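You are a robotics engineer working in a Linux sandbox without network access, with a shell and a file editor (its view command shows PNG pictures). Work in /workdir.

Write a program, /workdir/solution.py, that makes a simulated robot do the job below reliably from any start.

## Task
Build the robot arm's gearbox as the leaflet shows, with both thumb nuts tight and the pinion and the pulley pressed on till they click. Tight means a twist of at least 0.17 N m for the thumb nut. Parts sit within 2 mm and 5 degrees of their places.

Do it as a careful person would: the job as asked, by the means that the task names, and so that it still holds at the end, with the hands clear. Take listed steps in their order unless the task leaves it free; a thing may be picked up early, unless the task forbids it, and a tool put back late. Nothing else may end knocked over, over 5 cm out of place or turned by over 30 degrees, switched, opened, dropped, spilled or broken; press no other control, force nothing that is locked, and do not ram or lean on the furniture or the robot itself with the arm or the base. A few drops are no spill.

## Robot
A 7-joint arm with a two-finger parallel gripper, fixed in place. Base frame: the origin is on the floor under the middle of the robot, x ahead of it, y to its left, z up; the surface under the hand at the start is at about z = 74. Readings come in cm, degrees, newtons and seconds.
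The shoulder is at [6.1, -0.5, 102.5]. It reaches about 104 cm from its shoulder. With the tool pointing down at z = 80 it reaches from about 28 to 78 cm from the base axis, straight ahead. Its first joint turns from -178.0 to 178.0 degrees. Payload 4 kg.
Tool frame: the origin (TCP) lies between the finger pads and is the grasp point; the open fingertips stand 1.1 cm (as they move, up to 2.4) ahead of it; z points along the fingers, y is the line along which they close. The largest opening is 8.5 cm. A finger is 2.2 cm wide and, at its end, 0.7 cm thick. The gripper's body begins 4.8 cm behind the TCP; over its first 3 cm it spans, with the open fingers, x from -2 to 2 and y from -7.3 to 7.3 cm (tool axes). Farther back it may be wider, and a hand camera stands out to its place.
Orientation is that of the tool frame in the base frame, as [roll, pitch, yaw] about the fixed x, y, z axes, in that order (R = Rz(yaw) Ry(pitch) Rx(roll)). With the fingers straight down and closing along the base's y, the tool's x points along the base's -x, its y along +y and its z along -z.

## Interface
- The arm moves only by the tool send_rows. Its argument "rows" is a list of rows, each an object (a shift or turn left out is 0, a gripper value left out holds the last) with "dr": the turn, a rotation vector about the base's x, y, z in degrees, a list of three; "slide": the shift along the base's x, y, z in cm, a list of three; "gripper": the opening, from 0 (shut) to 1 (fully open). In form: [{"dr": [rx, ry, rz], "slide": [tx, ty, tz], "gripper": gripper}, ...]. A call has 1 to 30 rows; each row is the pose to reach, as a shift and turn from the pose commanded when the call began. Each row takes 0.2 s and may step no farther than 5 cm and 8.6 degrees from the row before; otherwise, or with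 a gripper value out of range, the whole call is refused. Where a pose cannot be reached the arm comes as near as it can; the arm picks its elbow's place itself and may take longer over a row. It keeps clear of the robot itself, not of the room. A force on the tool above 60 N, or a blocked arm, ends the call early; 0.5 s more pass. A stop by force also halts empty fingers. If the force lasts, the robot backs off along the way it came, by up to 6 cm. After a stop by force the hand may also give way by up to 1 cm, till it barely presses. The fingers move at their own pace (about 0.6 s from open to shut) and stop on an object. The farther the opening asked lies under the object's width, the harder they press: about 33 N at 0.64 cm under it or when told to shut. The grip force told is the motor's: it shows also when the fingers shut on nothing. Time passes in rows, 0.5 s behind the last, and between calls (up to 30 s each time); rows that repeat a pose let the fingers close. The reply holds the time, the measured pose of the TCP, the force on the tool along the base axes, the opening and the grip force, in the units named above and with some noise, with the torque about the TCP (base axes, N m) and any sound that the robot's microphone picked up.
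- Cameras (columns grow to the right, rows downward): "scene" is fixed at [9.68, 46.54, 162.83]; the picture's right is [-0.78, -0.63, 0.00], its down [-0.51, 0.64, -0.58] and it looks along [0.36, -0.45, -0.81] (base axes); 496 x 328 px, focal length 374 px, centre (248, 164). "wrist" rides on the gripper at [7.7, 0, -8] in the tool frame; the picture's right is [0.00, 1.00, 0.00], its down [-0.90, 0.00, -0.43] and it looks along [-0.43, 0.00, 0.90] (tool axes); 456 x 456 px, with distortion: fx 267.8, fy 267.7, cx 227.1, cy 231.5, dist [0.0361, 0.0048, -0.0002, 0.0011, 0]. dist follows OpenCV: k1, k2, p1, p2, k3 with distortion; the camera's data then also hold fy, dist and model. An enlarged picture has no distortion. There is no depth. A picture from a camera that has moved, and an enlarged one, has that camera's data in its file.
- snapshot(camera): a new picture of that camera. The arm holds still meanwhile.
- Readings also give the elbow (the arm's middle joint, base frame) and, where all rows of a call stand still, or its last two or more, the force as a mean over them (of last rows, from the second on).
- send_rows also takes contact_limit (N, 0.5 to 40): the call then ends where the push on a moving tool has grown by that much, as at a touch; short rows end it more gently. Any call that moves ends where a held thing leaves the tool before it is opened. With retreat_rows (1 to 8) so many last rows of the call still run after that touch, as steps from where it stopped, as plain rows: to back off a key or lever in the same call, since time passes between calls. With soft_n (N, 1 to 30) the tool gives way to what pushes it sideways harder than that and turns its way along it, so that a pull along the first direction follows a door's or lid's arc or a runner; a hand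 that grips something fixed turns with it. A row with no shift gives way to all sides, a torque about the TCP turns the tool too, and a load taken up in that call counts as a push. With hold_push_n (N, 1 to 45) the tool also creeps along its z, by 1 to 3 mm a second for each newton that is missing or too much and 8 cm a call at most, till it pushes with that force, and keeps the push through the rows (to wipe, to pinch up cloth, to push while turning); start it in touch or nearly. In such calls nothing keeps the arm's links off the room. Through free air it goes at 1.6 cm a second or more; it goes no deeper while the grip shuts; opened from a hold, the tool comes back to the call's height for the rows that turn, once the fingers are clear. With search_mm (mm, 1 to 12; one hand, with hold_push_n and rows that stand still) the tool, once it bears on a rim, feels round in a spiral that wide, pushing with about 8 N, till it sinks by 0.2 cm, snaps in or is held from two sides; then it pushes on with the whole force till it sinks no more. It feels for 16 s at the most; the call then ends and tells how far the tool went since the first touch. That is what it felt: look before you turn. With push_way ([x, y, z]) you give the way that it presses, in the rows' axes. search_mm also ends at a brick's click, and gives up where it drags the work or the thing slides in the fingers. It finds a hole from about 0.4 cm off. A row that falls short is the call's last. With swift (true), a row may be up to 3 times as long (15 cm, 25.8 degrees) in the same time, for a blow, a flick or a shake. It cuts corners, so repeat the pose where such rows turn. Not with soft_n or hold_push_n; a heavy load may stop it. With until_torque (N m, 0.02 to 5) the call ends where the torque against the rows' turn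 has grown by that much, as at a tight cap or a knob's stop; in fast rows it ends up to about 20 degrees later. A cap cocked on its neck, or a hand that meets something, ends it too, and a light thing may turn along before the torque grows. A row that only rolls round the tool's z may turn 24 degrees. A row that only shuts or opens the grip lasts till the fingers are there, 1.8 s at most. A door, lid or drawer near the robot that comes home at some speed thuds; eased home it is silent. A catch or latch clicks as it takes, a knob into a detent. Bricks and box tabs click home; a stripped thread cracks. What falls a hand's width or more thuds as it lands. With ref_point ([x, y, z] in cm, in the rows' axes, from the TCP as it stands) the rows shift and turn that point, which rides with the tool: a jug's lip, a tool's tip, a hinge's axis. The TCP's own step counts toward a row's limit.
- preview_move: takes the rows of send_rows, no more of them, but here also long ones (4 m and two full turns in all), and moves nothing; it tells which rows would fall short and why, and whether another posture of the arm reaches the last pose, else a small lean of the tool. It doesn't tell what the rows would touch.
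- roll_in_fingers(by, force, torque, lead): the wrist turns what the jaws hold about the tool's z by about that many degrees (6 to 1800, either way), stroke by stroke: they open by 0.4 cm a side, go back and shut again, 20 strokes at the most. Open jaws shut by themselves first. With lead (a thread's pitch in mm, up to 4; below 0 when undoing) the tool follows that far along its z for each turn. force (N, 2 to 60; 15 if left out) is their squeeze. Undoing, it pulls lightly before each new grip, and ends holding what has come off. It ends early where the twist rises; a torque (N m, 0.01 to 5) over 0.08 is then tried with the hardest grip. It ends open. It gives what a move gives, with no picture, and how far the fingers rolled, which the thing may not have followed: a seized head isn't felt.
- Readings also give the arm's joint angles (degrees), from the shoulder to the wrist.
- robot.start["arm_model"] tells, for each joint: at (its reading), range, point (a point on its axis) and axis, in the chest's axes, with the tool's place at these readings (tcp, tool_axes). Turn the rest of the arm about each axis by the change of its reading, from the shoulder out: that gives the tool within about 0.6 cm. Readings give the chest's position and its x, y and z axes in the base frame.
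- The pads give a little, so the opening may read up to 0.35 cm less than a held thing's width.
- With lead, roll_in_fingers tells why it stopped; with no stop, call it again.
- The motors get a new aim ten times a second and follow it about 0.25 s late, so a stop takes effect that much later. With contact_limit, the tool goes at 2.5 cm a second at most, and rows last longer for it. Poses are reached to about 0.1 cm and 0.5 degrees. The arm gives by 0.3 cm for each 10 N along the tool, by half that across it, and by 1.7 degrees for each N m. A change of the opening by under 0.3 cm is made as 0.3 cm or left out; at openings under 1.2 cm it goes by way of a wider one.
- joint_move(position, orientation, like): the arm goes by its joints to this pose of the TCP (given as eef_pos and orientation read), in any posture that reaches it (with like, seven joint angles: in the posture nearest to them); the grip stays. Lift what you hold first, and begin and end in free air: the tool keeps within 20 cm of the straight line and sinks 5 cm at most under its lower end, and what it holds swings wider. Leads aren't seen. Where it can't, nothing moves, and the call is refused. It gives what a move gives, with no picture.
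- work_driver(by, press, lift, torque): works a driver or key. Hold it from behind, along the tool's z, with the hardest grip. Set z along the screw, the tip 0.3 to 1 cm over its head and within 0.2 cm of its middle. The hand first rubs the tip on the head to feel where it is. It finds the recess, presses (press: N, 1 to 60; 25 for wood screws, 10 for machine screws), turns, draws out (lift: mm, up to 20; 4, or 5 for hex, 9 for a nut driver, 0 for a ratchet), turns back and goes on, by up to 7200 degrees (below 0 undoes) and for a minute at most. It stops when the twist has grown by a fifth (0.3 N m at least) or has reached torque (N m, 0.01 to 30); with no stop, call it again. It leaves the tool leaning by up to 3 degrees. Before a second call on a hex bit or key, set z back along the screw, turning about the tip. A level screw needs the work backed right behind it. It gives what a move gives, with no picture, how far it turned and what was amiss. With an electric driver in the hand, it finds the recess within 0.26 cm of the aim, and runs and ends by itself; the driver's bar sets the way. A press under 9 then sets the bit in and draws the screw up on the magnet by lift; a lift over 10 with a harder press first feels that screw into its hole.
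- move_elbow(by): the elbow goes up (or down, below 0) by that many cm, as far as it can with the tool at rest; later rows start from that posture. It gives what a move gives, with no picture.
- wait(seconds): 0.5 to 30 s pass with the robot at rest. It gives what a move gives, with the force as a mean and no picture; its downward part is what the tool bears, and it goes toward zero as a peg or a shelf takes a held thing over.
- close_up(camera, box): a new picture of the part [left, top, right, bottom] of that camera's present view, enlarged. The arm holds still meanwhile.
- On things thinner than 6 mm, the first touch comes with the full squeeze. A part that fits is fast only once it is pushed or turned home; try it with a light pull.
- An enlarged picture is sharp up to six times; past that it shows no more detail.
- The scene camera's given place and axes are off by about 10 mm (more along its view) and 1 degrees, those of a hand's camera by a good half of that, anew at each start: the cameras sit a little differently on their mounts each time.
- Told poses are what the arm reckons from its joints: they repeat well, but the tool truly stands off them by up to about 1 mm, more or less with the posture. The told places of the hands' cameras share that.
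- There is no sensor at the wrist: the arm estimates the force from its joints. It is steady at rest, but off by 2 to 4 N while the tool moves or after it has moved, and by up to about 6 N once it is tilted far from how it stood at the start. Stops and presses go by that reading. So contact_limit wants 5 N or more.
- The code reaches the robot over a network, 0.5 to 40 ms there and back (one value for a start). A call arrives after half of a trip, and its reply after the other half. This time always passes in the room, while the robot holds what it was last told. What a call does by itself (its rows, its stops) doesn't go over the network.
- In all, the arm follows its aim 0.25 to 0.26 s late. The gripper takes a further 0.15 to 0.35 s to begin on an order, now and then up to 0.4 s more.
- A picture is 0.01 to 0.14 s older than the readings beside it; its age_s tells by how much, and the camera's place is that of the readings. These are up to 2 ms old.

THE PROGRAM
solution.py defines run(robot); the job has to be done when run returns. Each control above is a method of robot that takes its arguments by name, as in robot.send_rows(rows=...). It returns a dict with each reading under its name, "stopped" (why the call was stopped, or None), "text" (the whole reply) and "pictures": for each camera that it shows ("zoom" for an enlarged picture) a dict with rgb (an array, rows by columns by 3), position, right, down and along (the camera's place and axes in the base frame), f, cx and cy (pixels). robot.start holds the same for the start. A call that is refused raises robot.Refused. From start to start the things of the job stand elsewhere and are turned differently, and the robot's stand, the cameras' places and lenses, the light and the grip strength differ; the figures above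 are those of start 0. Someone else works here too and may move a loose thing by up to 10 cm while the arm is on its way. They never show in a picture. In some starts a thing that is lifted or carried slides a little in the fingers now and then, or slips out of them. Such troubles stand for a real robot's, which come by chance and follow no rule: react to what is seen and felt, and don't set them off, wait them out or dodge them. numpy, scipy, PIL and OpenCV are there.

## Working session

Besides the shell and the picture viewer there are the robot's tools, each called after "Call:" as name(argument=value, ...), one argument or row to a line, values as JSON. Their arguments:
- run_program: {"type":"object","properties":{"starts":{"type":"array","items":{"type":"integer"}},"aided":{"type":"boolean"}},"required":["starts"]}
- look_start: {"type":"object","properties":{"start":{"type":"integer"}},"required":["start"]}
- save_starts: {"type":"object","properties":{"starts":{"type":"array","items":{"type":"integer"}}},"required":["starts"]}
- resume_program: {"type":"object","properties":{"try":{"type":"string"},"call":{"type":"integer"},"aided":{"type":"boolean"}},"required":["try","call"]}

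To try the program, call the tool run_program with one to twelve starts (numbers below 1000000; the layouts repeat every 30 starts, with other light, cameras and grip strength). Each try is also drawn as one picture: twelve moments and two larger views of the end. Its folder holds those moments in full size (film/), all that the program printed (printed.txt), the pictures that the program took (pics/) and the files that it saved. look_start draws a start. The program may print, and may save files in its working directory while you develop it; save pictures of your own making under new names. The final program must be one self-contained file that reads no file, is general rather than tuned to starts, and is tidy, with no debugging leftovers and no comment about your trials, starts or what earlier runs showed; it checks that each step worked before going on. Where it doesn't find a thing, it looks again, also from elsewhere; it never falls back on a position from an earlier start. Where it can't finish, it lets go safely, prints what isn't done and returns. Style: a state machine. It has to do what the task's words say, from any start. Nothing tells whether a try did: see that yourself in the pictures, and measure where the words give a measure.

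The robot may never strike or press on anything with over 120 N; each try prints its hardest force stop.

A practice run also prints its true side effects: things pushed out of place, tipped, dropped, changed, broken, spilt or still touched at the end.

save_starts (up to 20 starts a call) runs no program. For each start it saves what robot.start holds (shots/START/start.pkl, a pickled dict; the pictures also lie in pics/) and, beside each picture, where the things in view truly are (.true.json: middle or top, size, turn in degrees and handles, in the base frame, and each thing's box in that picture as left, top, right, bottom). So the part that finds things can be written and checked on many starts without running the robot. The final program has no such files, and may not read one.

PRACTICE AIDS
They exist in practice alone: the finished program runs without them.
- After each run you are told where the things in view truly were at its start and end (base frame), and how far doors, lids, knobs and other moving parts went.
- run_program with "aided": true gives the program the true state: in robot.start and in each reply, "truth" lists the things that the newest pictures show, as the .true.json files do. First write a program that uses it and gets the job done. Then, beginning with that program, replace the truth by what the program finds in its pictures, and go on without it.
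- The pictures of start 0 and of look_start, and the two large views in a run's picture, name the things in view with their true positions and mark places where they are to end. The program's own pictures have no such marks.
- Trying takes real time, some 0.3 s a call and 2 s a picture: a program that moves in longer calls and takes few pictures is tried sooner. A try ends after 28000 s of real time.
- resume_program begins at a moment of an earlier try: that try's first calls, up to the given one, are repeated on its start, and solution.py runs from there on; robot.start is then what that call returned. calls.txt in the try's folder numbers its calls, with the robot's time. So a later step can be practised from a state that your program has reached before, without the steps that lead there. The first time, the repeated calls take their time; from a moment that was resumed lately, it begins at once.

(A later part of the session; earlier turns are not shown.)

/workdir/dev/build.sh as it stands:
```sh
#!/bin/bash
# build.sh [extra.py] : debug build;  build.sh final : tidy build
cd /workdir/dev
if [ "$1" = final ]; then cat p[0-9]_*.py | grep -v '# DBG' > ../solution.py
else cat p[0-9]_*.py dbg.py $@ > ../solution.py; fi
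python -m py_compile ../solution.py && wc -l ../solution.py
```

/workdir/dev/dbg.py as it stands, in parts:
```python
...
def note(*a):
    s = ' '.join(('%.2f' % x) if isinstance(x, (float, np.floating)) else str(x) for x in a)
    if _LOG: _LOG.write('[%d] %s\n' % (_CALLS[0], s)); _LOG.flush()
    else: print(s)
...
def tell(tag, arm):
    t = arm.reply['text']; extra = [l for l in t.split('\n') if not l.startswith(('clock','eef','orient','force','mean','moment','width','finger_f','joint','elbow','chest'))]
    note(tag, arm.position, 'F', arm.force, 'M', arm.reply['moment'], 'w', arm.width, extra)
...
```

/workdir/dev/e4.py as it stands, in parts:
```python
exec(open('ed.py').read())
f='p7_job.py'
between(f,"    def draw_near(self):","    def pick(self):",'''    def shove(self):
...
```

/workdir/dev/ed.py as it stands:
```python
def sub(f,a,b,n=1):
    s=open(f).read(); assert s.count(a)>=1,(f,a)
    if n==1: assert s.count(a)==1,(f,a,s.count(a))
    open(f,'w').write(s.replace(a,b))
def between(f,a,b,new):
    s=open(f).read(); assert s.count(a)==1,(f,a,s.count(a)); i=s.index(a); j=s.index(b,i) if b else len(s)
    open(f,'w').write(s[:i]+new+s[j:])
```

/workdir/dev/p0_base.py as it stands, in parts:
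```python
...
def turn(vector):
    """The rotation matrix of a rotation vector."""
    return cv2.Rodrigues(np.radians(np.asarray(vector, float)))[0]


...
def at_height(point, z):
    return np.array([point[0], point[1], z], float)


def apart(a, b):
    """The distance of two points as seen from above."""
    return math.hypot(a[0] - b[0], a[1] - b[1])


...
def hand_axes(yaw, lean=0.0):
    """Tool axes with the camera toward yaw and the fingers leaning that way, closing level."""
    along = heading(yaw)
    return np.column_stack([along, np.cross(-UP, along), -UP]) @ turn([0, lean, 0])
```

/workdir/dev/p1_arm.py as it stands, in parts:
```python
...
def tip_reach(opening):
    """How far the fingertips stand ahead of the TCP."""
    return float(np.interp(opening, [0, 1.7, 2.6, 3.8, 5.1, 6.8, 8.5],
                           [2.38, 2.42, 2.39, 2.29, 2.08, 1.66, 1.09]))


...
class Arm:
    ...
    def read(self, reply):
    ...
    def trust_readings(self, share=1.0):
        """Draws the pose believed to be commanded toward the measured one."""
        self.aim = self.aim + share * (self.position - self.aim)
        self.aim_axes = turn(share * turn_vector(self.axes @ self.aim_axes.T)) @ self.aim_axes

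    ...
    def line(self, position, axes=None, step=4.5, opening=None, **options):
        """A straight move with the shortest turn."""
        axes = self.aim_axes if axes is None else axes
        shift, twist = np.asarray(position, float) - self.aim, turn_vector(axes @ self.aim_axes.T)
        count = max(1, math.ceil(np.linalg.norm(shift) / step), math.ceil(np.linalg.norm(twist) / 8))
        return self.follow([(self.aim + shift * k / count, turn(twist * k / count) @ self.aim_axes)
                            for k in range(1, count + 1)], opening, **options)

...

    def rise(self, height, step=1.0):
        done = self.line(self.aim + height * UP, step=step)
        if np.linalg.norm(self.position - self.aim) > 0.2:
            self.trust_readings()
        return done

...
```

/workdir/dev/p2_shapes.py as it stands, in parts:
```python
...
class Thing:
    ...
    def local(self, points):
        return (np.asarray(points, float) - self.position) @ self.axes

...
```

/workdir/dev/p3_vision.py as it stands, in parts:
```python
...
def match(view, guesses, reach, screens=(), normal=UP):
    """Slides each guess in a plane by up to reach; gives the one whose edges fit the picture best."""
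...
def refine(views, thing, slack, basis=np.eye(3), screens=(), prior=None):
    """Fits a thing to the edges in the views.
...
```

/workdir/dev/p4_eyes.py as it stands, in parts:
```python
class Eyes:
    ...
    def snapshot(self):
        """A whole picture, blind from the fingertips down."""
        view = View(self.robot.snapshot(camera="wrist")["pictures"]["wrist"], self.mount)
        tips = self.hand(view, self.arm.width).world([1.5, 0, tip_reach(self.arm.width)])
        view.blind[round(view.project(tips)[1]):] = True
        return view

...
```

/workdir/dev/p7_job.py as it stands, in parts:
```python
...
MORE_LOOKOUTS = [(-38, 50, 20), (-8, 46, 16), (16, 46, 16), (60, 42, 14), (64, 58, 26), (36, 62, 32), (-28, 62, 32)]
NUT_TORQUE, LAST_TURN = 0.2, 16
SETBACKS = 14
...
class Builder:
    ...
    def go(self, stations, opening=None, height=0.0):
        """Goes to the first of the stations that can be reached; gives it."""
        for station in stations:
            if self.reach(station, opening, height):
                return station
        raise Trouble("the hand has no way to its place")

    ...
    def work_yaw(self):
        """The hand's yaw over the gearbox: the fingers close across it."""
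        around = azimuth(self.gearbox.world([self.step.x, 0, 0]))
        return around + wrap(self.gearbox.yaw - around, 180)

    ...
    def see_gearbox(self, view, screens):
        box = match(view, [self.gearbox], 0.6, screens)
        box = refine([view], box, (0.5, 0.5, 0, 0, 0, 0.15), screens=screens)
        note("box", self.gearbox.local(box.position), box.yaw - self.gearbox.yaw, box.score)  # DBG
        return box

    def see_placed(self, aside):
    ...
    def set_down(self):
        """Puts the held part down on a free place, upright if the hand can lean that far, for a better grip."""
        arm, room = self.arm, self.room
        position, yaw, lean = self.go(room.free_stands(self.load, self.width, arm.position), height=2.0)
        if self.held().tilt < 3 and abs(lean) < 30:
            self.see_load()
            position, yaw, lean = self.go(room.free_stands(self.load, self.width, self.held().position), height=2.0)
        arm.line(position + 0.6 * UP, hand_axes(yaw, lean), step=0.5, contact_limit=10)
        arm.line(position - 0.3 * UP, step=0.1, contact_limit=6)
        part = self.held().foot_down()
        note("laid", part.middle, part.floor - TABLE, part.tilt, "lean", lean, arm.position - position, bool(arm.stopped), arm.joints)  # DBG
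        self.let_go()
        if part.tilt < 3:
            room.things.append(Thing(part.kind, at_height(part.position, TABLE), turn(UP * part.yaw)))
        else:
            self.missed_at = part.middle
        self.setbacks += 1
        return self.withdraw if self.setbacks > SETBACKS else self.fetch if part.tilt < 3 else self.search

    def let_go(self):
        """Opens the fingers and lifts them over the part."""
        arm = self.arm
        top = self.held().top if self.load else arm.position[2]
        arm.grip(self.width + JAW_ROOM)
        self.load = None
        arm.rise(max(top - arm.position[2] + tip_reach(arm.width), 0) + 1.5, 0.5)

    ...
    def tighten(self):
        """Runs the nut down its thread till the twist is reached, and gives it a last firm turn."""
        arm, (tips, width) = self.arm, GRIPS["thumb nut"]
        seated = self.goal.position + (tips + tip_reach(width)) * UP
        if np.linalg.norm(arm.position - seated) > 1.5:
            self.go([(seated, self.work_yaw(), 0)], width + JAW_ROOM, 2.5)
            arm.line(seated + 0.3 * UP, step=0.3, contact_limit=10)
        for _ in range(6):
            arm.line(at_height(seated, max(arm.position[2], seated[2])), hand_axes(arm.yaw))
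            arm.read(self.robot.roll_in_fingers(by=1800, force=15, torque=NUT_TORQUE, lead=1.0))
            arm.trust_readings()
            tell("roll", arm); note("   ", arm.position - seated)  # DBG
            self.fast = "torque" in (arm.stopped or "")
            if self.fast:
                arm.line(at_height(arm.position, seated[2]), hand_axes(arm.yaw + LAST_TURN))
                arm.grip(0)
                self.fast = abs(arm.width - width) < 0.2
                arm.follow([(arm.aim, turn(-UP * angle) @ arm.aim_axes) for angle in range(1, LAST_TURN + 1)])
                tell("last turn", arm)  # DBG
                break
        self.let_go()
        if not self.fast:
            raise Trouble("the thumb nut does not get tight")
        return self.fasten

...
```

```bash
cd /workdir; cat > solution.py <<'EOF'
import numpy as np
def run(robot):
    def fast(deg):
        n = int(abs(deg) // 6)
        return robot.send_rows(rows=[{"dr": [0, 0, deg * (k + 1) / n]} for k in range(n)])
    def stroke(tag):
        out, heard = [], []
        for k in range(24):
            r = robot.send_rows(rows=[{"dr": [0, 0, -2.5]}])
            out.append(r["moment"][2])
            if "heard" in r["text"] or r["stopped"]: heard.append((k, r["text"].split("\n")[-2:]))
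        print(tag, "thirds", np.round(np.reshape(out, (3, 8)).mean(1), 3), "sd", round(np.std(np.diff(out)) / 1.41, 3), "F", r["force"], "z", r["eef_pos"][2], "yaw", r["orientation"][2], heard)
        nut = [t for t in robot.snapshot(camera="wrist").get("truth", []) if t["name"] == "thumb nut" and t["centre"][2] > 80]
        box = [t["yaw"] for t in robot.snapshot(camera="scene").get("truth", []) if t["name"] == "gearbox frame"]
        print("    nut", [(t["yaw"], t["centre"]) for t in nut], "frame", box)
        return np.mean(out[-8:])
    grip = lambda g: robot.send_rows(rows=[{"gripper": g}])
    fast(30)
    for _ in range(2):
        stroke("open"); fast(60)
    for _ in range(2):
        fast(-60); grip(0); fast(60); grip(0.42)
    for k in range(7):
        grip(0); m = stroke("shut from %d" % (-120 + 60 * k)); grip(0.42); fast(60)
    stroke("open")
EOF
```

```text
(no output)
```

Call:
resume_program(
  try="030_start35",
  call=361,
  aided=true,
)

```text
start 35: the program ran to its end; ended at 945 s after 292 calls; force stops 0; side effects: none; picture: runs/032_start35/film.png
truly, at the start (base frame, cm): gearbox frame middle [48.0, 20.6, 80.0], turned 159.0 degrees; steel axle middle [54.2, 1.2, 77.3], turned -83.0 degrees; steel axle middle [54.7, -3.2, 77.3], turned -83.0 degrees; steel axle middle [55.2, -7.6, 77.3], turned -83.0 degrees; double gear middle [41.4, 34.4, 75.1], turned 20.0 degrees; double gear middle [63.3, 41.2, 75.1], turned -81.0 degrees; output gear middle [42.7, 57.0, 76.0], turned 149.0 degrees; short spacer middle [62.6, -19.8, 74.6], turned -86.0 degrees; long spacer middle [45.6, -8.2, 75.2], turned 22.0 degrees; pillar middle [69.3, 33.6, 75.8], turned -178.0 degrees; pillar middle [70.0, 1.4, 75.8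], turned -172.0 degrees; gearbox bridge middle [71.9, 15.0, 74.5], turned -92.0 degrees; ball bearing middle [60.0, 55.9, 74.5], turned 36.0 degrees; motor pinion middle [53.6, 37.1, 74.7], turned -64.0 degrees; thumb nut middle [64.9, 5.2, 74.7], turned 91.0 degrees; thumb nut middle [53.7, 8.8, 74.7], turned 59.0 degrees
truly, at the end (base frame, cm): gearbox frame middle [48.0, 20.5, 80.0], turned 159.0 degrees; steel axle middle [50.1, 19.7, 81.9], turned -60.0 degrees; steel axle middle [46.9, 20.9, 81.9], turned -58.0 degrees; output gear middle [43.7, 22.2, 84.7], turned 69.0 degrees; pillar middle [56.6, 17.2, 82.0], turned 133.0 degrees; pillar middle [39.5, 23.8, 82.0], turned 108.0 degrees; gearbox bridge middle [48.1, 20.5, 84.4], turned 159.0 degrees; ball bearing middle [60.0, 55.9, 74.5], turned 36.0 degrees; thumb nut middle [56.6, 17.2, 85.6], turned 77.0 degrees; belt pulley middle [64.1, 25.5, 74.7], turned -55.0 degrees; axle rack middle [54.7, -3.2, 74.9], turned -83.0 degrees; gearbox leaflet middle [91.9, 21.2, 87.3], turned -89.0 degrees
open thirds [-0.024 -0.066  0.046] sd 0.026 F [-0.9, -1.8, -0.4] z 87.81 yaw -39.3 []
    nut [(110.0, [56.6, 17.2, 85.6])] frame [159.0]
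open thirds [0.055 0.054 0.034] sd 0.024 F [-1.4, -2.3, 0.9] z 87.8 yaw -39.3 []
    nut [(110.0, [56.6, 17.2, 85.6])] frame [159.0]
shut from -120 thirds [0.049 0.    0.021] sd 0.022 F [-1.0, -2.2, -0.1] z 87.79 yaw -39.4 []
    nut [(170.0, [56.6, 17.2, 85.6])] frame [159.0]
shut from -60 thirds [0.053 0.065 0.208] sd 0.031 F [-1.3, 0.0, 0.1] z 87.77 yaw -38.7 []
    nut [(111.0, [56.6, 17.2, 85.6])] frame [159.0]
shut from 0 thirds [0.232 0.31  0.269] sd 0.045 F [-0.5, 0.0, -0.8] z 87.77 yaw -39.0 []
    nut [(94.0, [56.6, 17.2, 85.6])] frame [159.0]
shut from 60 thirds [0.327 0.194 0.232] sd 0.065 F [-1.4, -1.6, -0.9] z 87.78 yaw -39.0 []
    nut [(89.0, [56.6, 17.2, 85.6])] frame [159.0]
shut from 120 thirds [0.195 0.168 0.304] sd 0.047 F [0.6, -2.9, 0.2] z 87.79 yaw -38.7 []
    nut [(84.0, [56.6, 17.2, 85.6])] frame [159.0]
shut from 180 thirds [0.277 0.265 0.36 ] sd 0.047 F [-0.6, 0.2, -0.2] z 87.78 yaw -38.7 []
    nut [(80.0, [56.6, 17.2, 85.6])] frame [159.0]
shut from 240 thirds [0.229 0.312 0.269] sd 0.044 F [-0.2, -1.2, 0.5] z 87.76 yaw -38.7 []
    nut [(77.0, [56.6, 17.2, 85.6])] frame [159.0]
open thirds [-0.023 -0.059 -0.011] sd 0.028 F [0.0, -1.0, -0.8] z 87.75 yaw -39.2 []
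    nut [(77.0, [56.6, 17.2, 85.6])] frame [159.0]
```

```bash
cd /workdir; cat > solution.py <<'EOF'
import numpy as np
from scipy.spatial.transform import Rotation
def run(robot):
    last = [robot.start]
    home = np.array(robot.start["eef_pos"])
    def do(name, **k):
        last[0] = getattr(robot, name)(**k); return last[0]
    def fast(deg):
        n = int(abs(deg) // 6) + 1
        return do("send_rows", rows=[{"dr": [0, 0, deg * (k + 1) / n]} for k in range(n)])
    def face(yaw):
        fast((yaw - last[0]["orientation"][2] + 180) % 360 - 180)
    def show(tag):
        r = last[0]
        nut = [t for t in robot.snapshot(camera="wrist").get("truth", []) if t["name"] == "thumb nut" and t["centre"][2] > 80]
        box = [t["yaw"] for t in robot.snapshot(camera="scene").get("truth", []) if t["name"] == "gearbox frame"]
        print(tag, "nut", [t["yaw"] for t in nut], "frame", box, "hand", r["orientation"][2], r["eef_pos"], "Mz", r["moment"][2], r["stopped"], [l for l in r["text"].split("\n") if "heard" in l or "rolled" in l])
    grip = lambda g: do("send_rows", rows=[{"gripper": g}])
    def loosen():
        face(-30); grip(0); fast(100); grip(0.42); face(20); show("loosened")
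    show("start")
    loosen()
    for torque in (0.09, 0.13, 0.17, 0.2, 0.25, 0.3, 0.35, 0.4):
        do("roll_in_fingers", by=200, force=15, torque=torque, lead=1.0); show("roll %.2f" % torque)
        do("send_rows", rows=[{"slide": (home - last[0]["eef_pos"]).tolist()}])
    loosen()
    for torque in (0.1, 0.15, 0.2, 0.25, 0.3, 0.35, 0.4, 0.5):
        face(20); grip(0)
        do("send_rows", rows=[{"dr": [0, 0, -2.0 * (k + 1)]} for k in range(30)], until_torque=torque); show("until %.2f" % torque)
        grip(0.42)
EOF
```

```text
(no output)
```

Call:
resume_program(
  try="030_start35",
  call=361,
  aided=true,
)

```text
start 35: the program ran to its end; ended at 922 s after 96 calls; force stops 0; side effects: none; picture: runs/033_start35/film.png
truly, at the start (base frame, cm): gearbox frame middle [48.0, 20.6, 80.0], turned 159.0 degrees; steel axle middle [54.2, 1.2, 77.3], turned -83.0 degrees; steel axle middle [54.7, -3.2, 77.3], turned -83.0 degrees; steel axle middle [55.2, -7.6, 77.3], turned -83.0 degrees; double gear middle [41.4, 34.4, 75.1], turned 20.0 degrees; double gear middle [63.3, 41.2, 75.1], turned -81.0 degrees; output gear middle [42.7, 57.0, 76.0], turned 149.0 degrees; short spacer middle [62.6, -19.8, 74.6], turned -86.0 degrees; long spacer middle [45.6, -8.2, 75.2], turned 22.0 degrees; pillar middle [69.3, 33.6, 75.8], turned -178.0 degrees; pillar middle [70.0, 1.4, 75.8], turned -172.0 degrees; gearbox bridge middle [71.9, 15.0, 74.5], turned -92.0 degrees; ball bearing middle [60.0, 55.9, 74.5], turned 36.0 degrees; motor pinion middle [53.6, 37.1, 74.7], turned -64.0 degrees; thumb nut middle [64.9, 5.2, 74.7], turned 91.0 degrees; thumb nut middle [53.7, 8.8, 74.7], turned 59.0 degrees
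truly, at the end (base frame, cm): gearbox frame middle [48.0, 20.5, 80.0], turned 159.0 degrees; steel axle middle [50.1, 19.7, 81.9], turned -60.0 degrees; steel axle middle [46.9, 20.9, 81.9], turned -58.0 degrees; output gear middle [43.7, 22.2, 84.7], turned 69.0 degrees; pillar middle [56.6, 17.1, 82.0], turned 133.0 degrees; pillar middle [39.5, 23.9, 82.0], turned 108.0 degrees; gearbox bridge middle [48.1, 20.5, 84.4], turned 159.0 degrees; ball bearing middle [60.0, 55.9, 74.5], turned 36.0 degrees; thumb nut middle [56.6, 17.1, 85.6], turned 90.0 degrees; belt pulley middle [64.1, 25.5, 74.7], turned -55.0 degrees; axle rack middle [54.7, -3.2, 74.9], turned -83.0 degrees; gearbox leaflet middle [91.9, 21.2, 87.3], turned -89.0 degrees
ll 0.09 nut [120.0] frame [159.0] hand -66.9 [56.54, 17.2, 87.78] Mz 0.03 the twist at the wrist rose to the torque asked for ['fingers rolled: 71.0']
roll 0.13 nut [119.0] frame [159.0] hand -73.1 [56.54, 17.17, 87.8] Mz 0.08 the twist at the wrist rose to the torque asked for ['fingers rolled: 2.0']
roll 0.17 nut [112.0] frame [159.0] hand -81.4 [56.54, 17.2, 87.81] Mz 0.08 the twist at the wrist rose to the torque asked for ['fingers rolled: 2.0']
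roll 0.20 nut [110.0] frame [159.0] hand -84.3 [56.54, 17.2, 87.83] Mz -0.03 the twist at the wrist rose to the torque asked for ['fingers rolled: 1.0']
roll 0.25 nut [106.0] frame [159.0] hand -89.6 [56.56, 17.2, 87.85] Mz -0.04 the twist at the wrist rose to the torque asked for ['fingers rolled: 2.0']
roll 0.30 nut [102.0] frame [159.0] hand -92.9 [56.57, 17.25, 87.73] Mz -0.04 the twist at the wrist rose to the torque asked for ['fingers rolled: 1.0']
roll 0.35 nut [96.0] frame [159.0] hand -100.1 [56.58, 17.3, 87.9] Mz 0.03 the twist at the wrist rose to the torque asked for ['fingers rolled: 2.0']
roll 0.40 nut [91.0] frame [159.0] hand -119.9 [56.59, 17.23, 87.77] Mz 0.01 None ['fingers rolled: 200.0']
loosened nut [171.0] frame [159.0] hand 19.9 [56.56, 17.18, 87.82] Mz 0.03 None []
until 0.10 nut [115.0] frame [159.0] hand -36.3 [56.55, 17.18, 87.8] Mz -0.11 stopped in row 29: the torque grew by the amount asked; the commanded pose is now the measured one []
until 0.15 nut [116.0] frame [159.0] hand 19.3 [56.54, 17.16, 87.82] Mz -0.14 stopped in row 2: the torque grew by the amount asked; the commanded pose is now the measured one []
until 0.20 nut [115.0] frame [159.0] hand 12.7 [56.53, 17.16, 87.82] Mz -0.11 stopped in row 5: the torque grew by the amount asked; the commanded pose is now the measured one []
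until 0.25 nut [111.0] frame [159.0] hand 6.6 [56.53, 17.16, 87.84] Mz -0.19 stopped in row 8: the torque grew by the amount asked; the commanded pose is now the measured one []
until 0.30 nut [106.0] frame [159.0] hand 0.1 [56.54, 17.16, 87.85] Mz 0.0 stopped in row 11: the torque grew by the amount asked; the commanded pose is now the measured one []
until 0.35 nut [98.0] frame [159.0] hand -11.0 [56.53, 17.15, 87.86] Mz -0.05 stopped in row 17: the torque grew by the amount asked; the commanded pose is now the measured one []
until 0.40 nut [93.0] frame [159.0] hand -39.7 [56.52, 17.18, 87.88] Mz 0.16 None []
until 0.50 nut [90.0] frame [159.0] hand -39.5 [56.49, 17.21, 87.88] Mz 0.04 None []
```

```bash
cd /workdir/runs; for d in 026* 027* 028* 029* 030*; do [ -f $d/replies.txt ] && echo "$(grep -A1 "'gripper': 0.0}" $d/replies.txt | grep -o "finger_force: [0-9.]*" | awk '{print $2}' | sort -n | awk '{a[NR]=$1} END{print a[int(NR*0.7)+1]}') $d"; done | sort -n | tr '\n' ';'; cd ../dev; cat ed.py
```

```text
28.1 027_start42;28.9 029_start68;31.0 027_start46;31.9 027_start45;35.1 027_start41;37.8 026_start4;37.9 027_start49;37.9 029_start60;38.9 029_start63;38.9 030_start39;39.0 027_start39;39.0 028_start39;39.9 026_start7;39.9 029_start66;40.9 028_start37;41.8 030_start38;42.9 027_start43;43.0 026_start18;43.1 029_start70;44.8 030_start61;44.9 026_start8;44.9 030_start36;45.9 026_start33;45.9 027_start30;46.0 030_start35;46.9 027_start31;48.9 028_start32;49.0 027_start44;49.0 030_start44;49.1 028_start44;49.9 030_start48;50.9 027_start40;50.9 027_start47;50.9 029_start65;54.8 030_start62;56.9 026_start5;60.8 026_start2;60.9 026_start6;def sub(f,a,b,n=1):
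    s=open(f).read(); assert s.count(a)>=1,(f,a)
    if n==1: assert s.count(a)==1,(f,a,s.count(a))
    open(f,'w').write(s.replace(a,b))
def between(f,a,b,new):
    s=open(f).read(); assert s.count(a)==1,(f,a,s.count(a)); i=s.index(a); j=s.index(b,i) if b else len(s)
    open(f,'w').write(s[:i]+new+s[j:])
```

```bash
cd /workdir/dev; cp -r . /tmp/bak3_ 2>/dev/null; mkdir -p bak3; cp p[0-9]_*.py dbg.py bak3/; python - <<'EOF'
exec(open('ed.py').read())
between('p7_job.py', '''        """Runs the nut down its thread till the twist is reached, and gives it a last firm turn."""''', '''        self.let_go()
        if not self.fast:''', '''        """Runs the nut down its thread till it is felt to be tight, and then gives it a last firm turn."""
        arm, (tips, width) = self.arm, GRIPS["thumb nut"]
        seated = self.goal.position + (tips + tip_reach(width)) * UP
        if np.linalg.norm(arm.position - seated) > 1.5:
            self.go([(seated, self.work_yaw(), 0)], width + JAW_ROOM, 2.5)
            arm.line(seated + 0.3 * UP, step=0.3, contact_limit=10)
        for _ in range(6):
            arm.line(at_height(seated, max(arm.position[2], seated[2])), hand_axes(arm.yaw))
            self.fast = arm.screw(1800, TIGHT_TWIST)
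            tell("roll", arm); note("   ", arm.position - seated)  # DBG
            if self.fast:
                nut_truth(self)  # DBG
                arm.line(seated, hand_axes(arm.yaw))
                arm.screw(LAST_TURN, FIRM_TWIST)
                tell("last turn", arm); nut_truth(self)  # DBG
                break
''')
sub('p7_job.py', 'NUT_TORQUE, LAST_TURN = 0.2, 16', 'TIGHT_TWIST, FIRM_TWIST, LAST_TURN = 0.19, 0.3, 45')
sub('p1_arm.py', '''    def rise(self, height, step=1.0):''', '''    def screw(self, angle, twist):
        """Rolls what is between the fingers down its thread; says whether the twist, in N m, was reached."""
        self.read(self.robot.roll_in_fingers(by=angle, force=15, torque=twist, lead=1.0))
        self.trust_readings()
        return "torque" in (self.stopped or "")

    def rise(self, height, step=1.0):''')
sub('p7_job.py', '''        box = match(view, [self.gearbox], 0.6, screens)
        box = refine([view], box, (0.5, 0.5, 0, 0, 0, 0.15), screens=screens)
        note("box", self.gearbox.local(box.position), box.yaw - self.gearbox.yaw, box.score)  # DBG
        return box
''', '''        box = match(view, [self.gearbox], 0.6, screens)
        b = refine([view], box, (0.5, 0.5, 0, 0, 0, 0.15), screens=screens)  # DBG
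        note("box", self.gearbox.local(b.position), b.yaw - self.gearbox.yaw, b.score)  # DBG
        return refine([view], box, (0.5, 0.5, 0, 0, 0, 0.15), screens=screens)
''')
s = open('p7_job.py').read(); open('p7_job.py', 'w').write('\n' + s)
open('dbg.py', 'a').write('''
def nut_truth(job):
    T = job.robot.snapshot(camera='wrist').get('truth') or []
    note('nut truth', [(t['yaw'], t['centre']) for t in T if t['name'] == 'thumb nut' and apart(t['centre'], job.arm.position) < 1],
         [t['yaw'] for t in T if t['name'] in ('gearbox frame', 'gearbox bridge')])
''')
EOF
./build.sh
```

```text
2198 ../solution.py
```

Call:
run_program(
  starts=[42,68,46,2,6,62],
  aided=true,
)

```text
start 42: the program ran to its end; ended at 969 s after 412 calls; force stops 0; side effects: none; picture: runs/034_start42/film.png
truly, at the start (base frame, cm): gearbox frame middle [55.1, 5.2, 80.0], turned 176.0 degrees; steel axle middle [49.3, -11.1, 77.3], turned -76.0 degrees; steel axle middle [50.4, -15.4, 77.3], turned -76.0 degrees; steel axle middle [51.5, -19.7, 77.3], turned -76.0 degrees; double gear middle [49.1, 37.1, 75.1], turned -49.0 degrees; double gear middle [49.4, 15.4, 75.1], turned -1.0 degrees; output gear middle [73.1, 6.5, 76.0], turned -165.0 degrees; short spacer middle [42.3, -20.1, 74.6], turned -153.0 degrees; short spacer middle [64.4, -13.4, 74.6], turned -72.0 degrees; long spacer middle [64.8, -3.4, 75.2], turned 170.0 degrees; pillar middle [70.9, -3.3, 75.8], turned 108.0 degrees; pillar middle [65.0, -23.3, 75.8], turned 54.0 degrees; gearbox bridge middle [69.1, 18.0, 74.5], turned 0.0 degrees; ball bearing middle [76.6, 32.9, 74.5], turned 3.0 degrees; motor pinion middle [55.3, 23.4, 74.7], turned -36.0 degrees; thumb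 nut middle [64.0, -18.4, 74.7], turned -136.0 degrees
truly, at the end (base frame, cm): gearbox frame middle [54.9, 5.1, 80.0], turned 176.0 degrees; steel axle middle [57.1, 4.9, 81.9], turned -53.0 degrees; steel axle middle [53.7, 5.2, 81.9], turned -50.0 degrees; double gear middle [53.7, 5.1, 82.6], turned -112.0 degrees; double gear middle [57.1, 4.9, 81.4], turned -35.0 degrees; output gear middle [50.3, 5.4, 84.7], turned -170.0 degrees; pillar middle [45.8, 5.8, 82.0], turned 81.0 degrees; gearbox bridge middle [54.9, 5.0, 84.4], turned 176.0 degrees; ball bearing middle [76.6, 32.9, 74.5], turned 3.0 degrees; thumb nut middle [64.1, 4.4, 85.6], turned -133.0 degrees; thumb nut middle [45.7, 5.8, 85.6], turned -23.0 degrees; belt pulley middle [61.7, 26.3, 74.7], turned 157.0 degrees; axle rack middle [50.4, -15.4, 74.9], turned -76.0 degrees
thumb nut 1: the thumb nut is not where it was
thumb nut 2: the hand has no way to its place
thumb nut 2: the hand has no way to its place
thumb nut 2: the hand has no way to its place
thumb nut 2: the hand has no way to its place
thumb nut 2: the hand has no way to its place
thumb nut 2: the hand has no way to its place
thumb nut 2: the hand has no way to its place
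thumb nut 2: the hand has no way to its place
thumb nut 2: the hand has no way to its place
thumb nut 2: the hand has no way to its place
thumb nut 2: the hand has no way to its place
thumb nut 2: the hand has no way to its place
thumb nut 2: the hand has no way to its place
thumb nut 2: the hand has no way to its place
thumb nut 2: the hand has no way to its place
thumb nut 2: the hand has no way to its place
thumb nut 2: the hand has no way to its place
thumb nut 2: the hand has no way to its place
Not done: thumb nut 2, bearing, pulley

start 68: the program ran to its end; ended at 1149 s after 510 calls; force stops 0; side effects: none; picture: runs/034_start68/film.png
truly, at the start (base frame, cm): gearbox frame middle [48.4, 35.3, 80.0], turned 176.0 degrees; steel axle middle [54.7, -10.6, 77.3], turned -78.0 degrees; steel axle middle [55.6, -14.9, 77.3], turned -78.0 degrees; steel axle middle [56.5, -19.3, 77.3], turned -78.0 degrees; double gear middle [51.7, 13.2, 75.1], turned 157.0 degrees; double gear middle [34.5, 20.3, 75.1], turned -83.0 degrees; output gear middle [51.1, 3.4, 76.0], turned -75.0 degrees; short spacer middle [46.1, -7.8, 74.6], turned 144.0 degrees; short spacer middle [70.5, -12.7, 74.6], turned -2.0 degrees; long spacer middle [65.4, -19.3, 75.2], turned 134.0 degrees; pillar middle [49.5, -25.7, 75.8], turned -123.0 degrees; pillar middle [72.7, 1.4, 75.8], turned 99.0 degrees; gearbox bridge middle [62.3, 13.5, 74.5], turned -95.0 degrees; ball bearing middle [35.8, 5.7, 74.5], turned 112.0 degrees; motor pinion middle [71.6, 21.0, 74.7], turned 140.0 degrees; thumb nut middle [66.4, -7.9, 74.7], turned -15.0 degrees
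truly, at the end (base frame, cm): gearbox frame middle [48.4, 35.3, 80.0], turned 176.0 degrees; steel axle middle [47.2, 35.3, 81.9], turned -40.0 degrees; double gear middle [47.2, 35.3, 82.6], turned 145.0 degrees; double gear middle [50.6, 35.1, 81.4], turned -109.0 degrees; output gear middle [43.8, 35.6, 84.7], turned -82.0 degrees; pillar middle [39.2, 35.9, 82.0], turned -97.0 degrees; pillar middle [57.6, 34.7, 82.0], turned -58.0 degrees; gearbox bridge middle [48.4, 35.3, 84.4], turned 176.0 degrees; ball bearing middle [43.8, 35.6, 84.9], turned 98.0 degrees; motor pinion middle [54.0, 34.9, 81.0], turned 105.0 degrees; thumb nut middle [39.2, 35.9, 85.6], turned -46.0 degrees; thumb nut middle [57.6, 34.7, 85.6], turned -11.0 degrees; belt pulley middle [43.8, 35.6, 86.3], turned -83.0 degrees
spacer on axle 3: the long spacer did not come up
thumb nut 2: stopped in row 11: the held thing left the tool; the commanded pose is now the measured one
The gearbox is built.

start 46: the program ran to its end; ended at 1150 s after 518 calls; force stops 0; side effects: none; picture: runs/034_start46/film.png
truly, at the start (base frame, cm): gearbox frame middle [59.7, 9.2, 80.0], turned 75.0 degrees; steel axle middle [51.2, -12.4, 77.3], turned -68.0 degrees; steel axle middle [52.8, -16.5, 77.3], turned -68.0 degrees; steel axle middle [54.5, -20.5, 77.3], turned -68.0 degrees; double gear middle [47.9, 20.3, 75.1], turned 54.0 degrees; double gear middle [50.9, 43.4, 75.1], turned -90.0 degrees; output gear middle [63.2, 46.9, 76.0], turned 46.0 degrees; short spacer middle [42.9, -17.7, 74.6], turned 105.0 degrees; short spacer middle [44.6, 0.9, 74.6], turned -75.0 degrees; long spacer middle [67.0, -20.3, 75.2], turned 172.0 degrees; pillar middle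 [61.6, -12.9, 75.8], turned -139.0 degrees; pillar middle [77.7, -5.3, 75.8], turned 50.0 degrees; gearbox bridge middle [72.8, 8.5, 74.5], turned -79.0 degrees; ball bearing middle [78.9, 33.0, 74.5], turned 172.0 degrees; motor pinion middle [54.4, 37.5, 74.7], turned 169.0 degrees; thumb nut middle [73.2, -6.8, 74.7], turned 17.0 degrees
truly, at the end (base frame, cm): gearbox frame middle [59.8, 9.2, 80.0], turned 75.0 degrees; steel axle middle [59.2, 7.1, 81.9], turned 27.0 degrees; steel axle middle [60.1, 10.3, 81.9], turned 29.0 degrees; double gear middle [59.3, 7.0, 81.4], turned 104.0 degrees; double gear middle [60.1, 10.3, 82.6], turned -72.0 degrees; output gear middle [61.0, 13.6, 84.7], turned 76.0 degrees; pillar middle [57.4, 0.3, 82.0], turned -56.0 degrees; gearbox bridge middle [59.8, 9.2, 84.4], turned 75.0 degrees; ball bearing middle [61.1, 13.6, 84.9], turned -150.0 degrees; thumb nut middle [57.4, 0.3, 85.6], turned -45.0 degrees; thumb nut middle [62.2, 18.1, 85.6], turned 46.0 degrees; belt pulley middle [61.0, 13.6, 86.3], turned -25.0 degrees; axle rack middle [52.8, -16.4, 74.9], turned -68.0 degrees
pinion: the pinion is not where it was
thumb nut 1: the thumb nut did not come up
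The gearbox is built.

start 2: the program ran to its end; ended at 1068 s after 472 calls; force stops 0; side effects: none; picture: runs/034_start2/film.png
truly, at the start (base frame, cm): gearbox frame middle [43.4, 35.0, 80.0], turned 172.0 degrees; steel axle middle [48.4, 15.4, 77.3], turned -79.0 degrees; steel axle middle [49.3, 11.1, 77.3], turned -79.0 degrees; steel axle middle [50.2, 6.8, 77.3], turned -79.0 degrees; double gear middle [73.1, 38.5, 75.1], turned 7.0 degrees; double gear middle [51.9, 54.3, 75.1], turned -137.0 degrees; output gear middle [45.9, 24.1, 76.0], turned 59.0 degrees; short spacer middle [37.0, 25.0, 74.6], turned 87.0 degrees; long spacer middle [30.7, 11.3, 75.2], turned 55.0 degrees; pillar middle [63.3, 20.7, 75.8], turned -13.0 degrees; pillar middle [59.6, 27.6, 75.8], turned 85.0 degrees; gearbox bridge middle [65.3, 35.8, 74.5], turned -89.0 degrees; ball bearing middle [41.2, 49.7, 74.5], turned -25.0 degrees; motor pinion middle [55.8, 63.3, 74.7], turned 25.0 degrees; thumb nut middle [63.3, 4.8, 74.7], turned -57.0 degrees; thumb nut middle [58.8, 5.8, 74.7], turned 64.0 degrees
truly, at the end (base frame, cm): gearbox frame middle [43.4, 34.8, 80.0], turned 171.0 degrees; steel axle middle [45.5, 34.5, 81.9], turned -149.0 degrees; steel axle middle [42.2, 35.0, 81.9], turned -147.0 degrees; double gear middle [42.2, 35.0, 82.7], turned -8.0 degrees; double gear middle [45.5, 34.5, 81.4], turned 172.0 degrees; output gear middle [38.8, 35.5, 84.7], turned 20.0 degrees; pillar middle [34.3, 36.2, 82.0], turned -37.0 degrees; gearbox bridge middle [43.4, 34.9, 84.4], turned 171.0 degrees; ball bearing middle [38.8, 35.6, 84.9], turned -85.0 degrees; thumb nut middle [34.3, 36.2, 85.6], turned -70.0 degrees; thumb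 nut middle [52.4, 33.4, 85.6], turned 33.0 degrees; belt pulley middle [38.8, 35.5, 86.3], turned -80.0 degrees; axle rack middle [49.3, 11.1, 74.9], turned -79.0 degrees
The gearbox is built.

start 6: the program ran to its end; ended at 1035 s after 446 calls; force stops 0; side effects: none; picture: runs/034_start6/film.png
truly, at the start (base frame, cm): gearbox frame middle [45.9, 18.4, 80.0], turned -89.0 degrees; steel axle middle [56.4, 7.5, 77.3], turned -72.0 degrees; steel axle middle [57.7, 3.3, 77.3], turned -72.0 degrees; steel axle middle [59.1, -0.9, 77.3], turned -72.0 degrees; double gear middle [44.2, 38.2, 75.1], turned -172.0 degrees; double gear middle [58.6, 27.8, 75.1], turned -16.0 degrees; output gear middle [50.7, 48.3, 76.0], turned 150.0 degrees; short spacer middle [53.3, 16.4, 74.6], turned 124.0 degrees; short spacer middle [58.5, 21.2, 74.6], turned 82.0 degrees; long spacer middle [60.9, -8.6, 75.2], turned -110.0 degrees; pillar middle [68.9, 3.9, 75.8], turned 64.0 degrees; pillar middle [64.5, -16.7, 75.8], turned -50.0 degrees; gearbox bridge middle [66.0, 18.0, 74.5], turned -90.0 degrees; ball bearing middle [73.0, 15.1, 74.5], turned -70.0 degrees; motor pinion middle [73.7, 31.5, 74.7], turned -78.0 degrees; thumb nut middle [66.1, 35.6, 74.7], turned 16.0 degrees
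truly, at the end (base frame, cm): gearbox frame middle [46.0, 18.4, 80.0], turned -89.0 degrees; steel axle middle [45.9, 20.6, 81.9], turned 49.0 degrees; steel axle middle [46.0, 17.2, 81.9], turned 50.0 degrees; double gear middle [46.0, 17.2, 82.6], turned -131.0 degrees; double gear middle [45.9, 20.6, 81.4], turned 47.0 degrees; output gear middle [46.0, 13.8, 84.7], turned -161.0 degrees; pillar middle [45.8, 27.6, 82.0], turned 156.0 degrees; gearbox bridge middle [46.0, 18.4, 84.4], turned -89.0 degrees; ball bearing middle [46.1, 13.8, 84.9], turned -148.0 degrees; thumb nut middle [46.2, 9.2, 85.6], turned 52.0 degrees; thumb nut middle [45.7, 27.6, 85.6], turned 156.0 degrees; belt pulley middle [46.0, 13.8, 86.3], turned -35.0 degrees; axle rack middle [57.7, 3.3, 74.9], turned -72.0 degrees
The gearbox is built.

start 62: the program ran to its end; ended at 1087 s after 473 calls; force stops 0; side effects: none; picture: runs/034_start62/film.png
truly, at the start (base frame, cm): gearbox frame middle [43.4, 35.0, 80.0], turned 172.0 degrees; steel axle middle [48.4, 15.4, 77.3], turned -79.0 degrees; steel axle middle [49.3, 11.1, 77.3], turned -79.0 degrees; steel axle middle [50.2, 6.8, 77.3], turned -79.0 degrees; double gear middle [73.1, 38.5, 75.1], turned 7.0 degrees; double gear middle [51.9, 54.3, 75.1], turned -137.0 degrees; output gear middle [45.9, 24.1, 76.0], turned 59.0 degrees; short spacer middle [37.0, 25.0, 74.6], turned 87.0 degrees; short spacer middle [72.3, 10.4, 74.6], turned 114.0 degrees; long spacer middle [30.7, 11.3, 75.2], turned 55.0 degrees; pillar middle [63.3, 20.7, 75.8], turned -13.0 degrees; pillar middle [59.6, 27.6, 75.8], turned 85.0 degrees; gearbox bridge middle [65.3, 35.8, 74.5], turned -89.0 degrees;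 ball bearing middle [41.2, 49.7, 74.5], turned -25.0 degrees; motor pinion middle [55.8, 63.3, 74.7], turned 25.0 degrees; thumb nut middle [63.3, 4.8, 74.7], turned -57.0 degrees
truly, at the end (base frame, cm): gearbox frame middle [43.4, 35.0, 80.0], turned 173.0 degrees; steel axle middle [45.6, 34.7, 81.9], turned -146.0 degrees; steel axle middle [42.2, 35.1, 81.9], turned -145.0 degrees; double gear middle [42.2, 35.1, 82.7], turned -7.0 degrees; double gear middle [45.6, 34.7, 81.4], turned 173.0 degrees; output gear middle [38.9, 35.6, 84.7], turned 22.0 degrees; gearbox bridge middle [43.4, 35.0, 84.4], turned 173.0 degrees; ball bearing middle [38.9, 35.6, 84.9], turned -95.0 degrees; thumb nut middle [34.3, 36.2, 85.6], turned -88.0 degrees; thumb nut middle [52.5, 33.8, 85.6], turned 41.0 degrees; belt pulley middle [38.9, 35.6, 86.3], turned -79.0 degrees; axle rack middle [49.3, 11.1, 74.9], turned -78.0 degrees
The gearbox is built.
```

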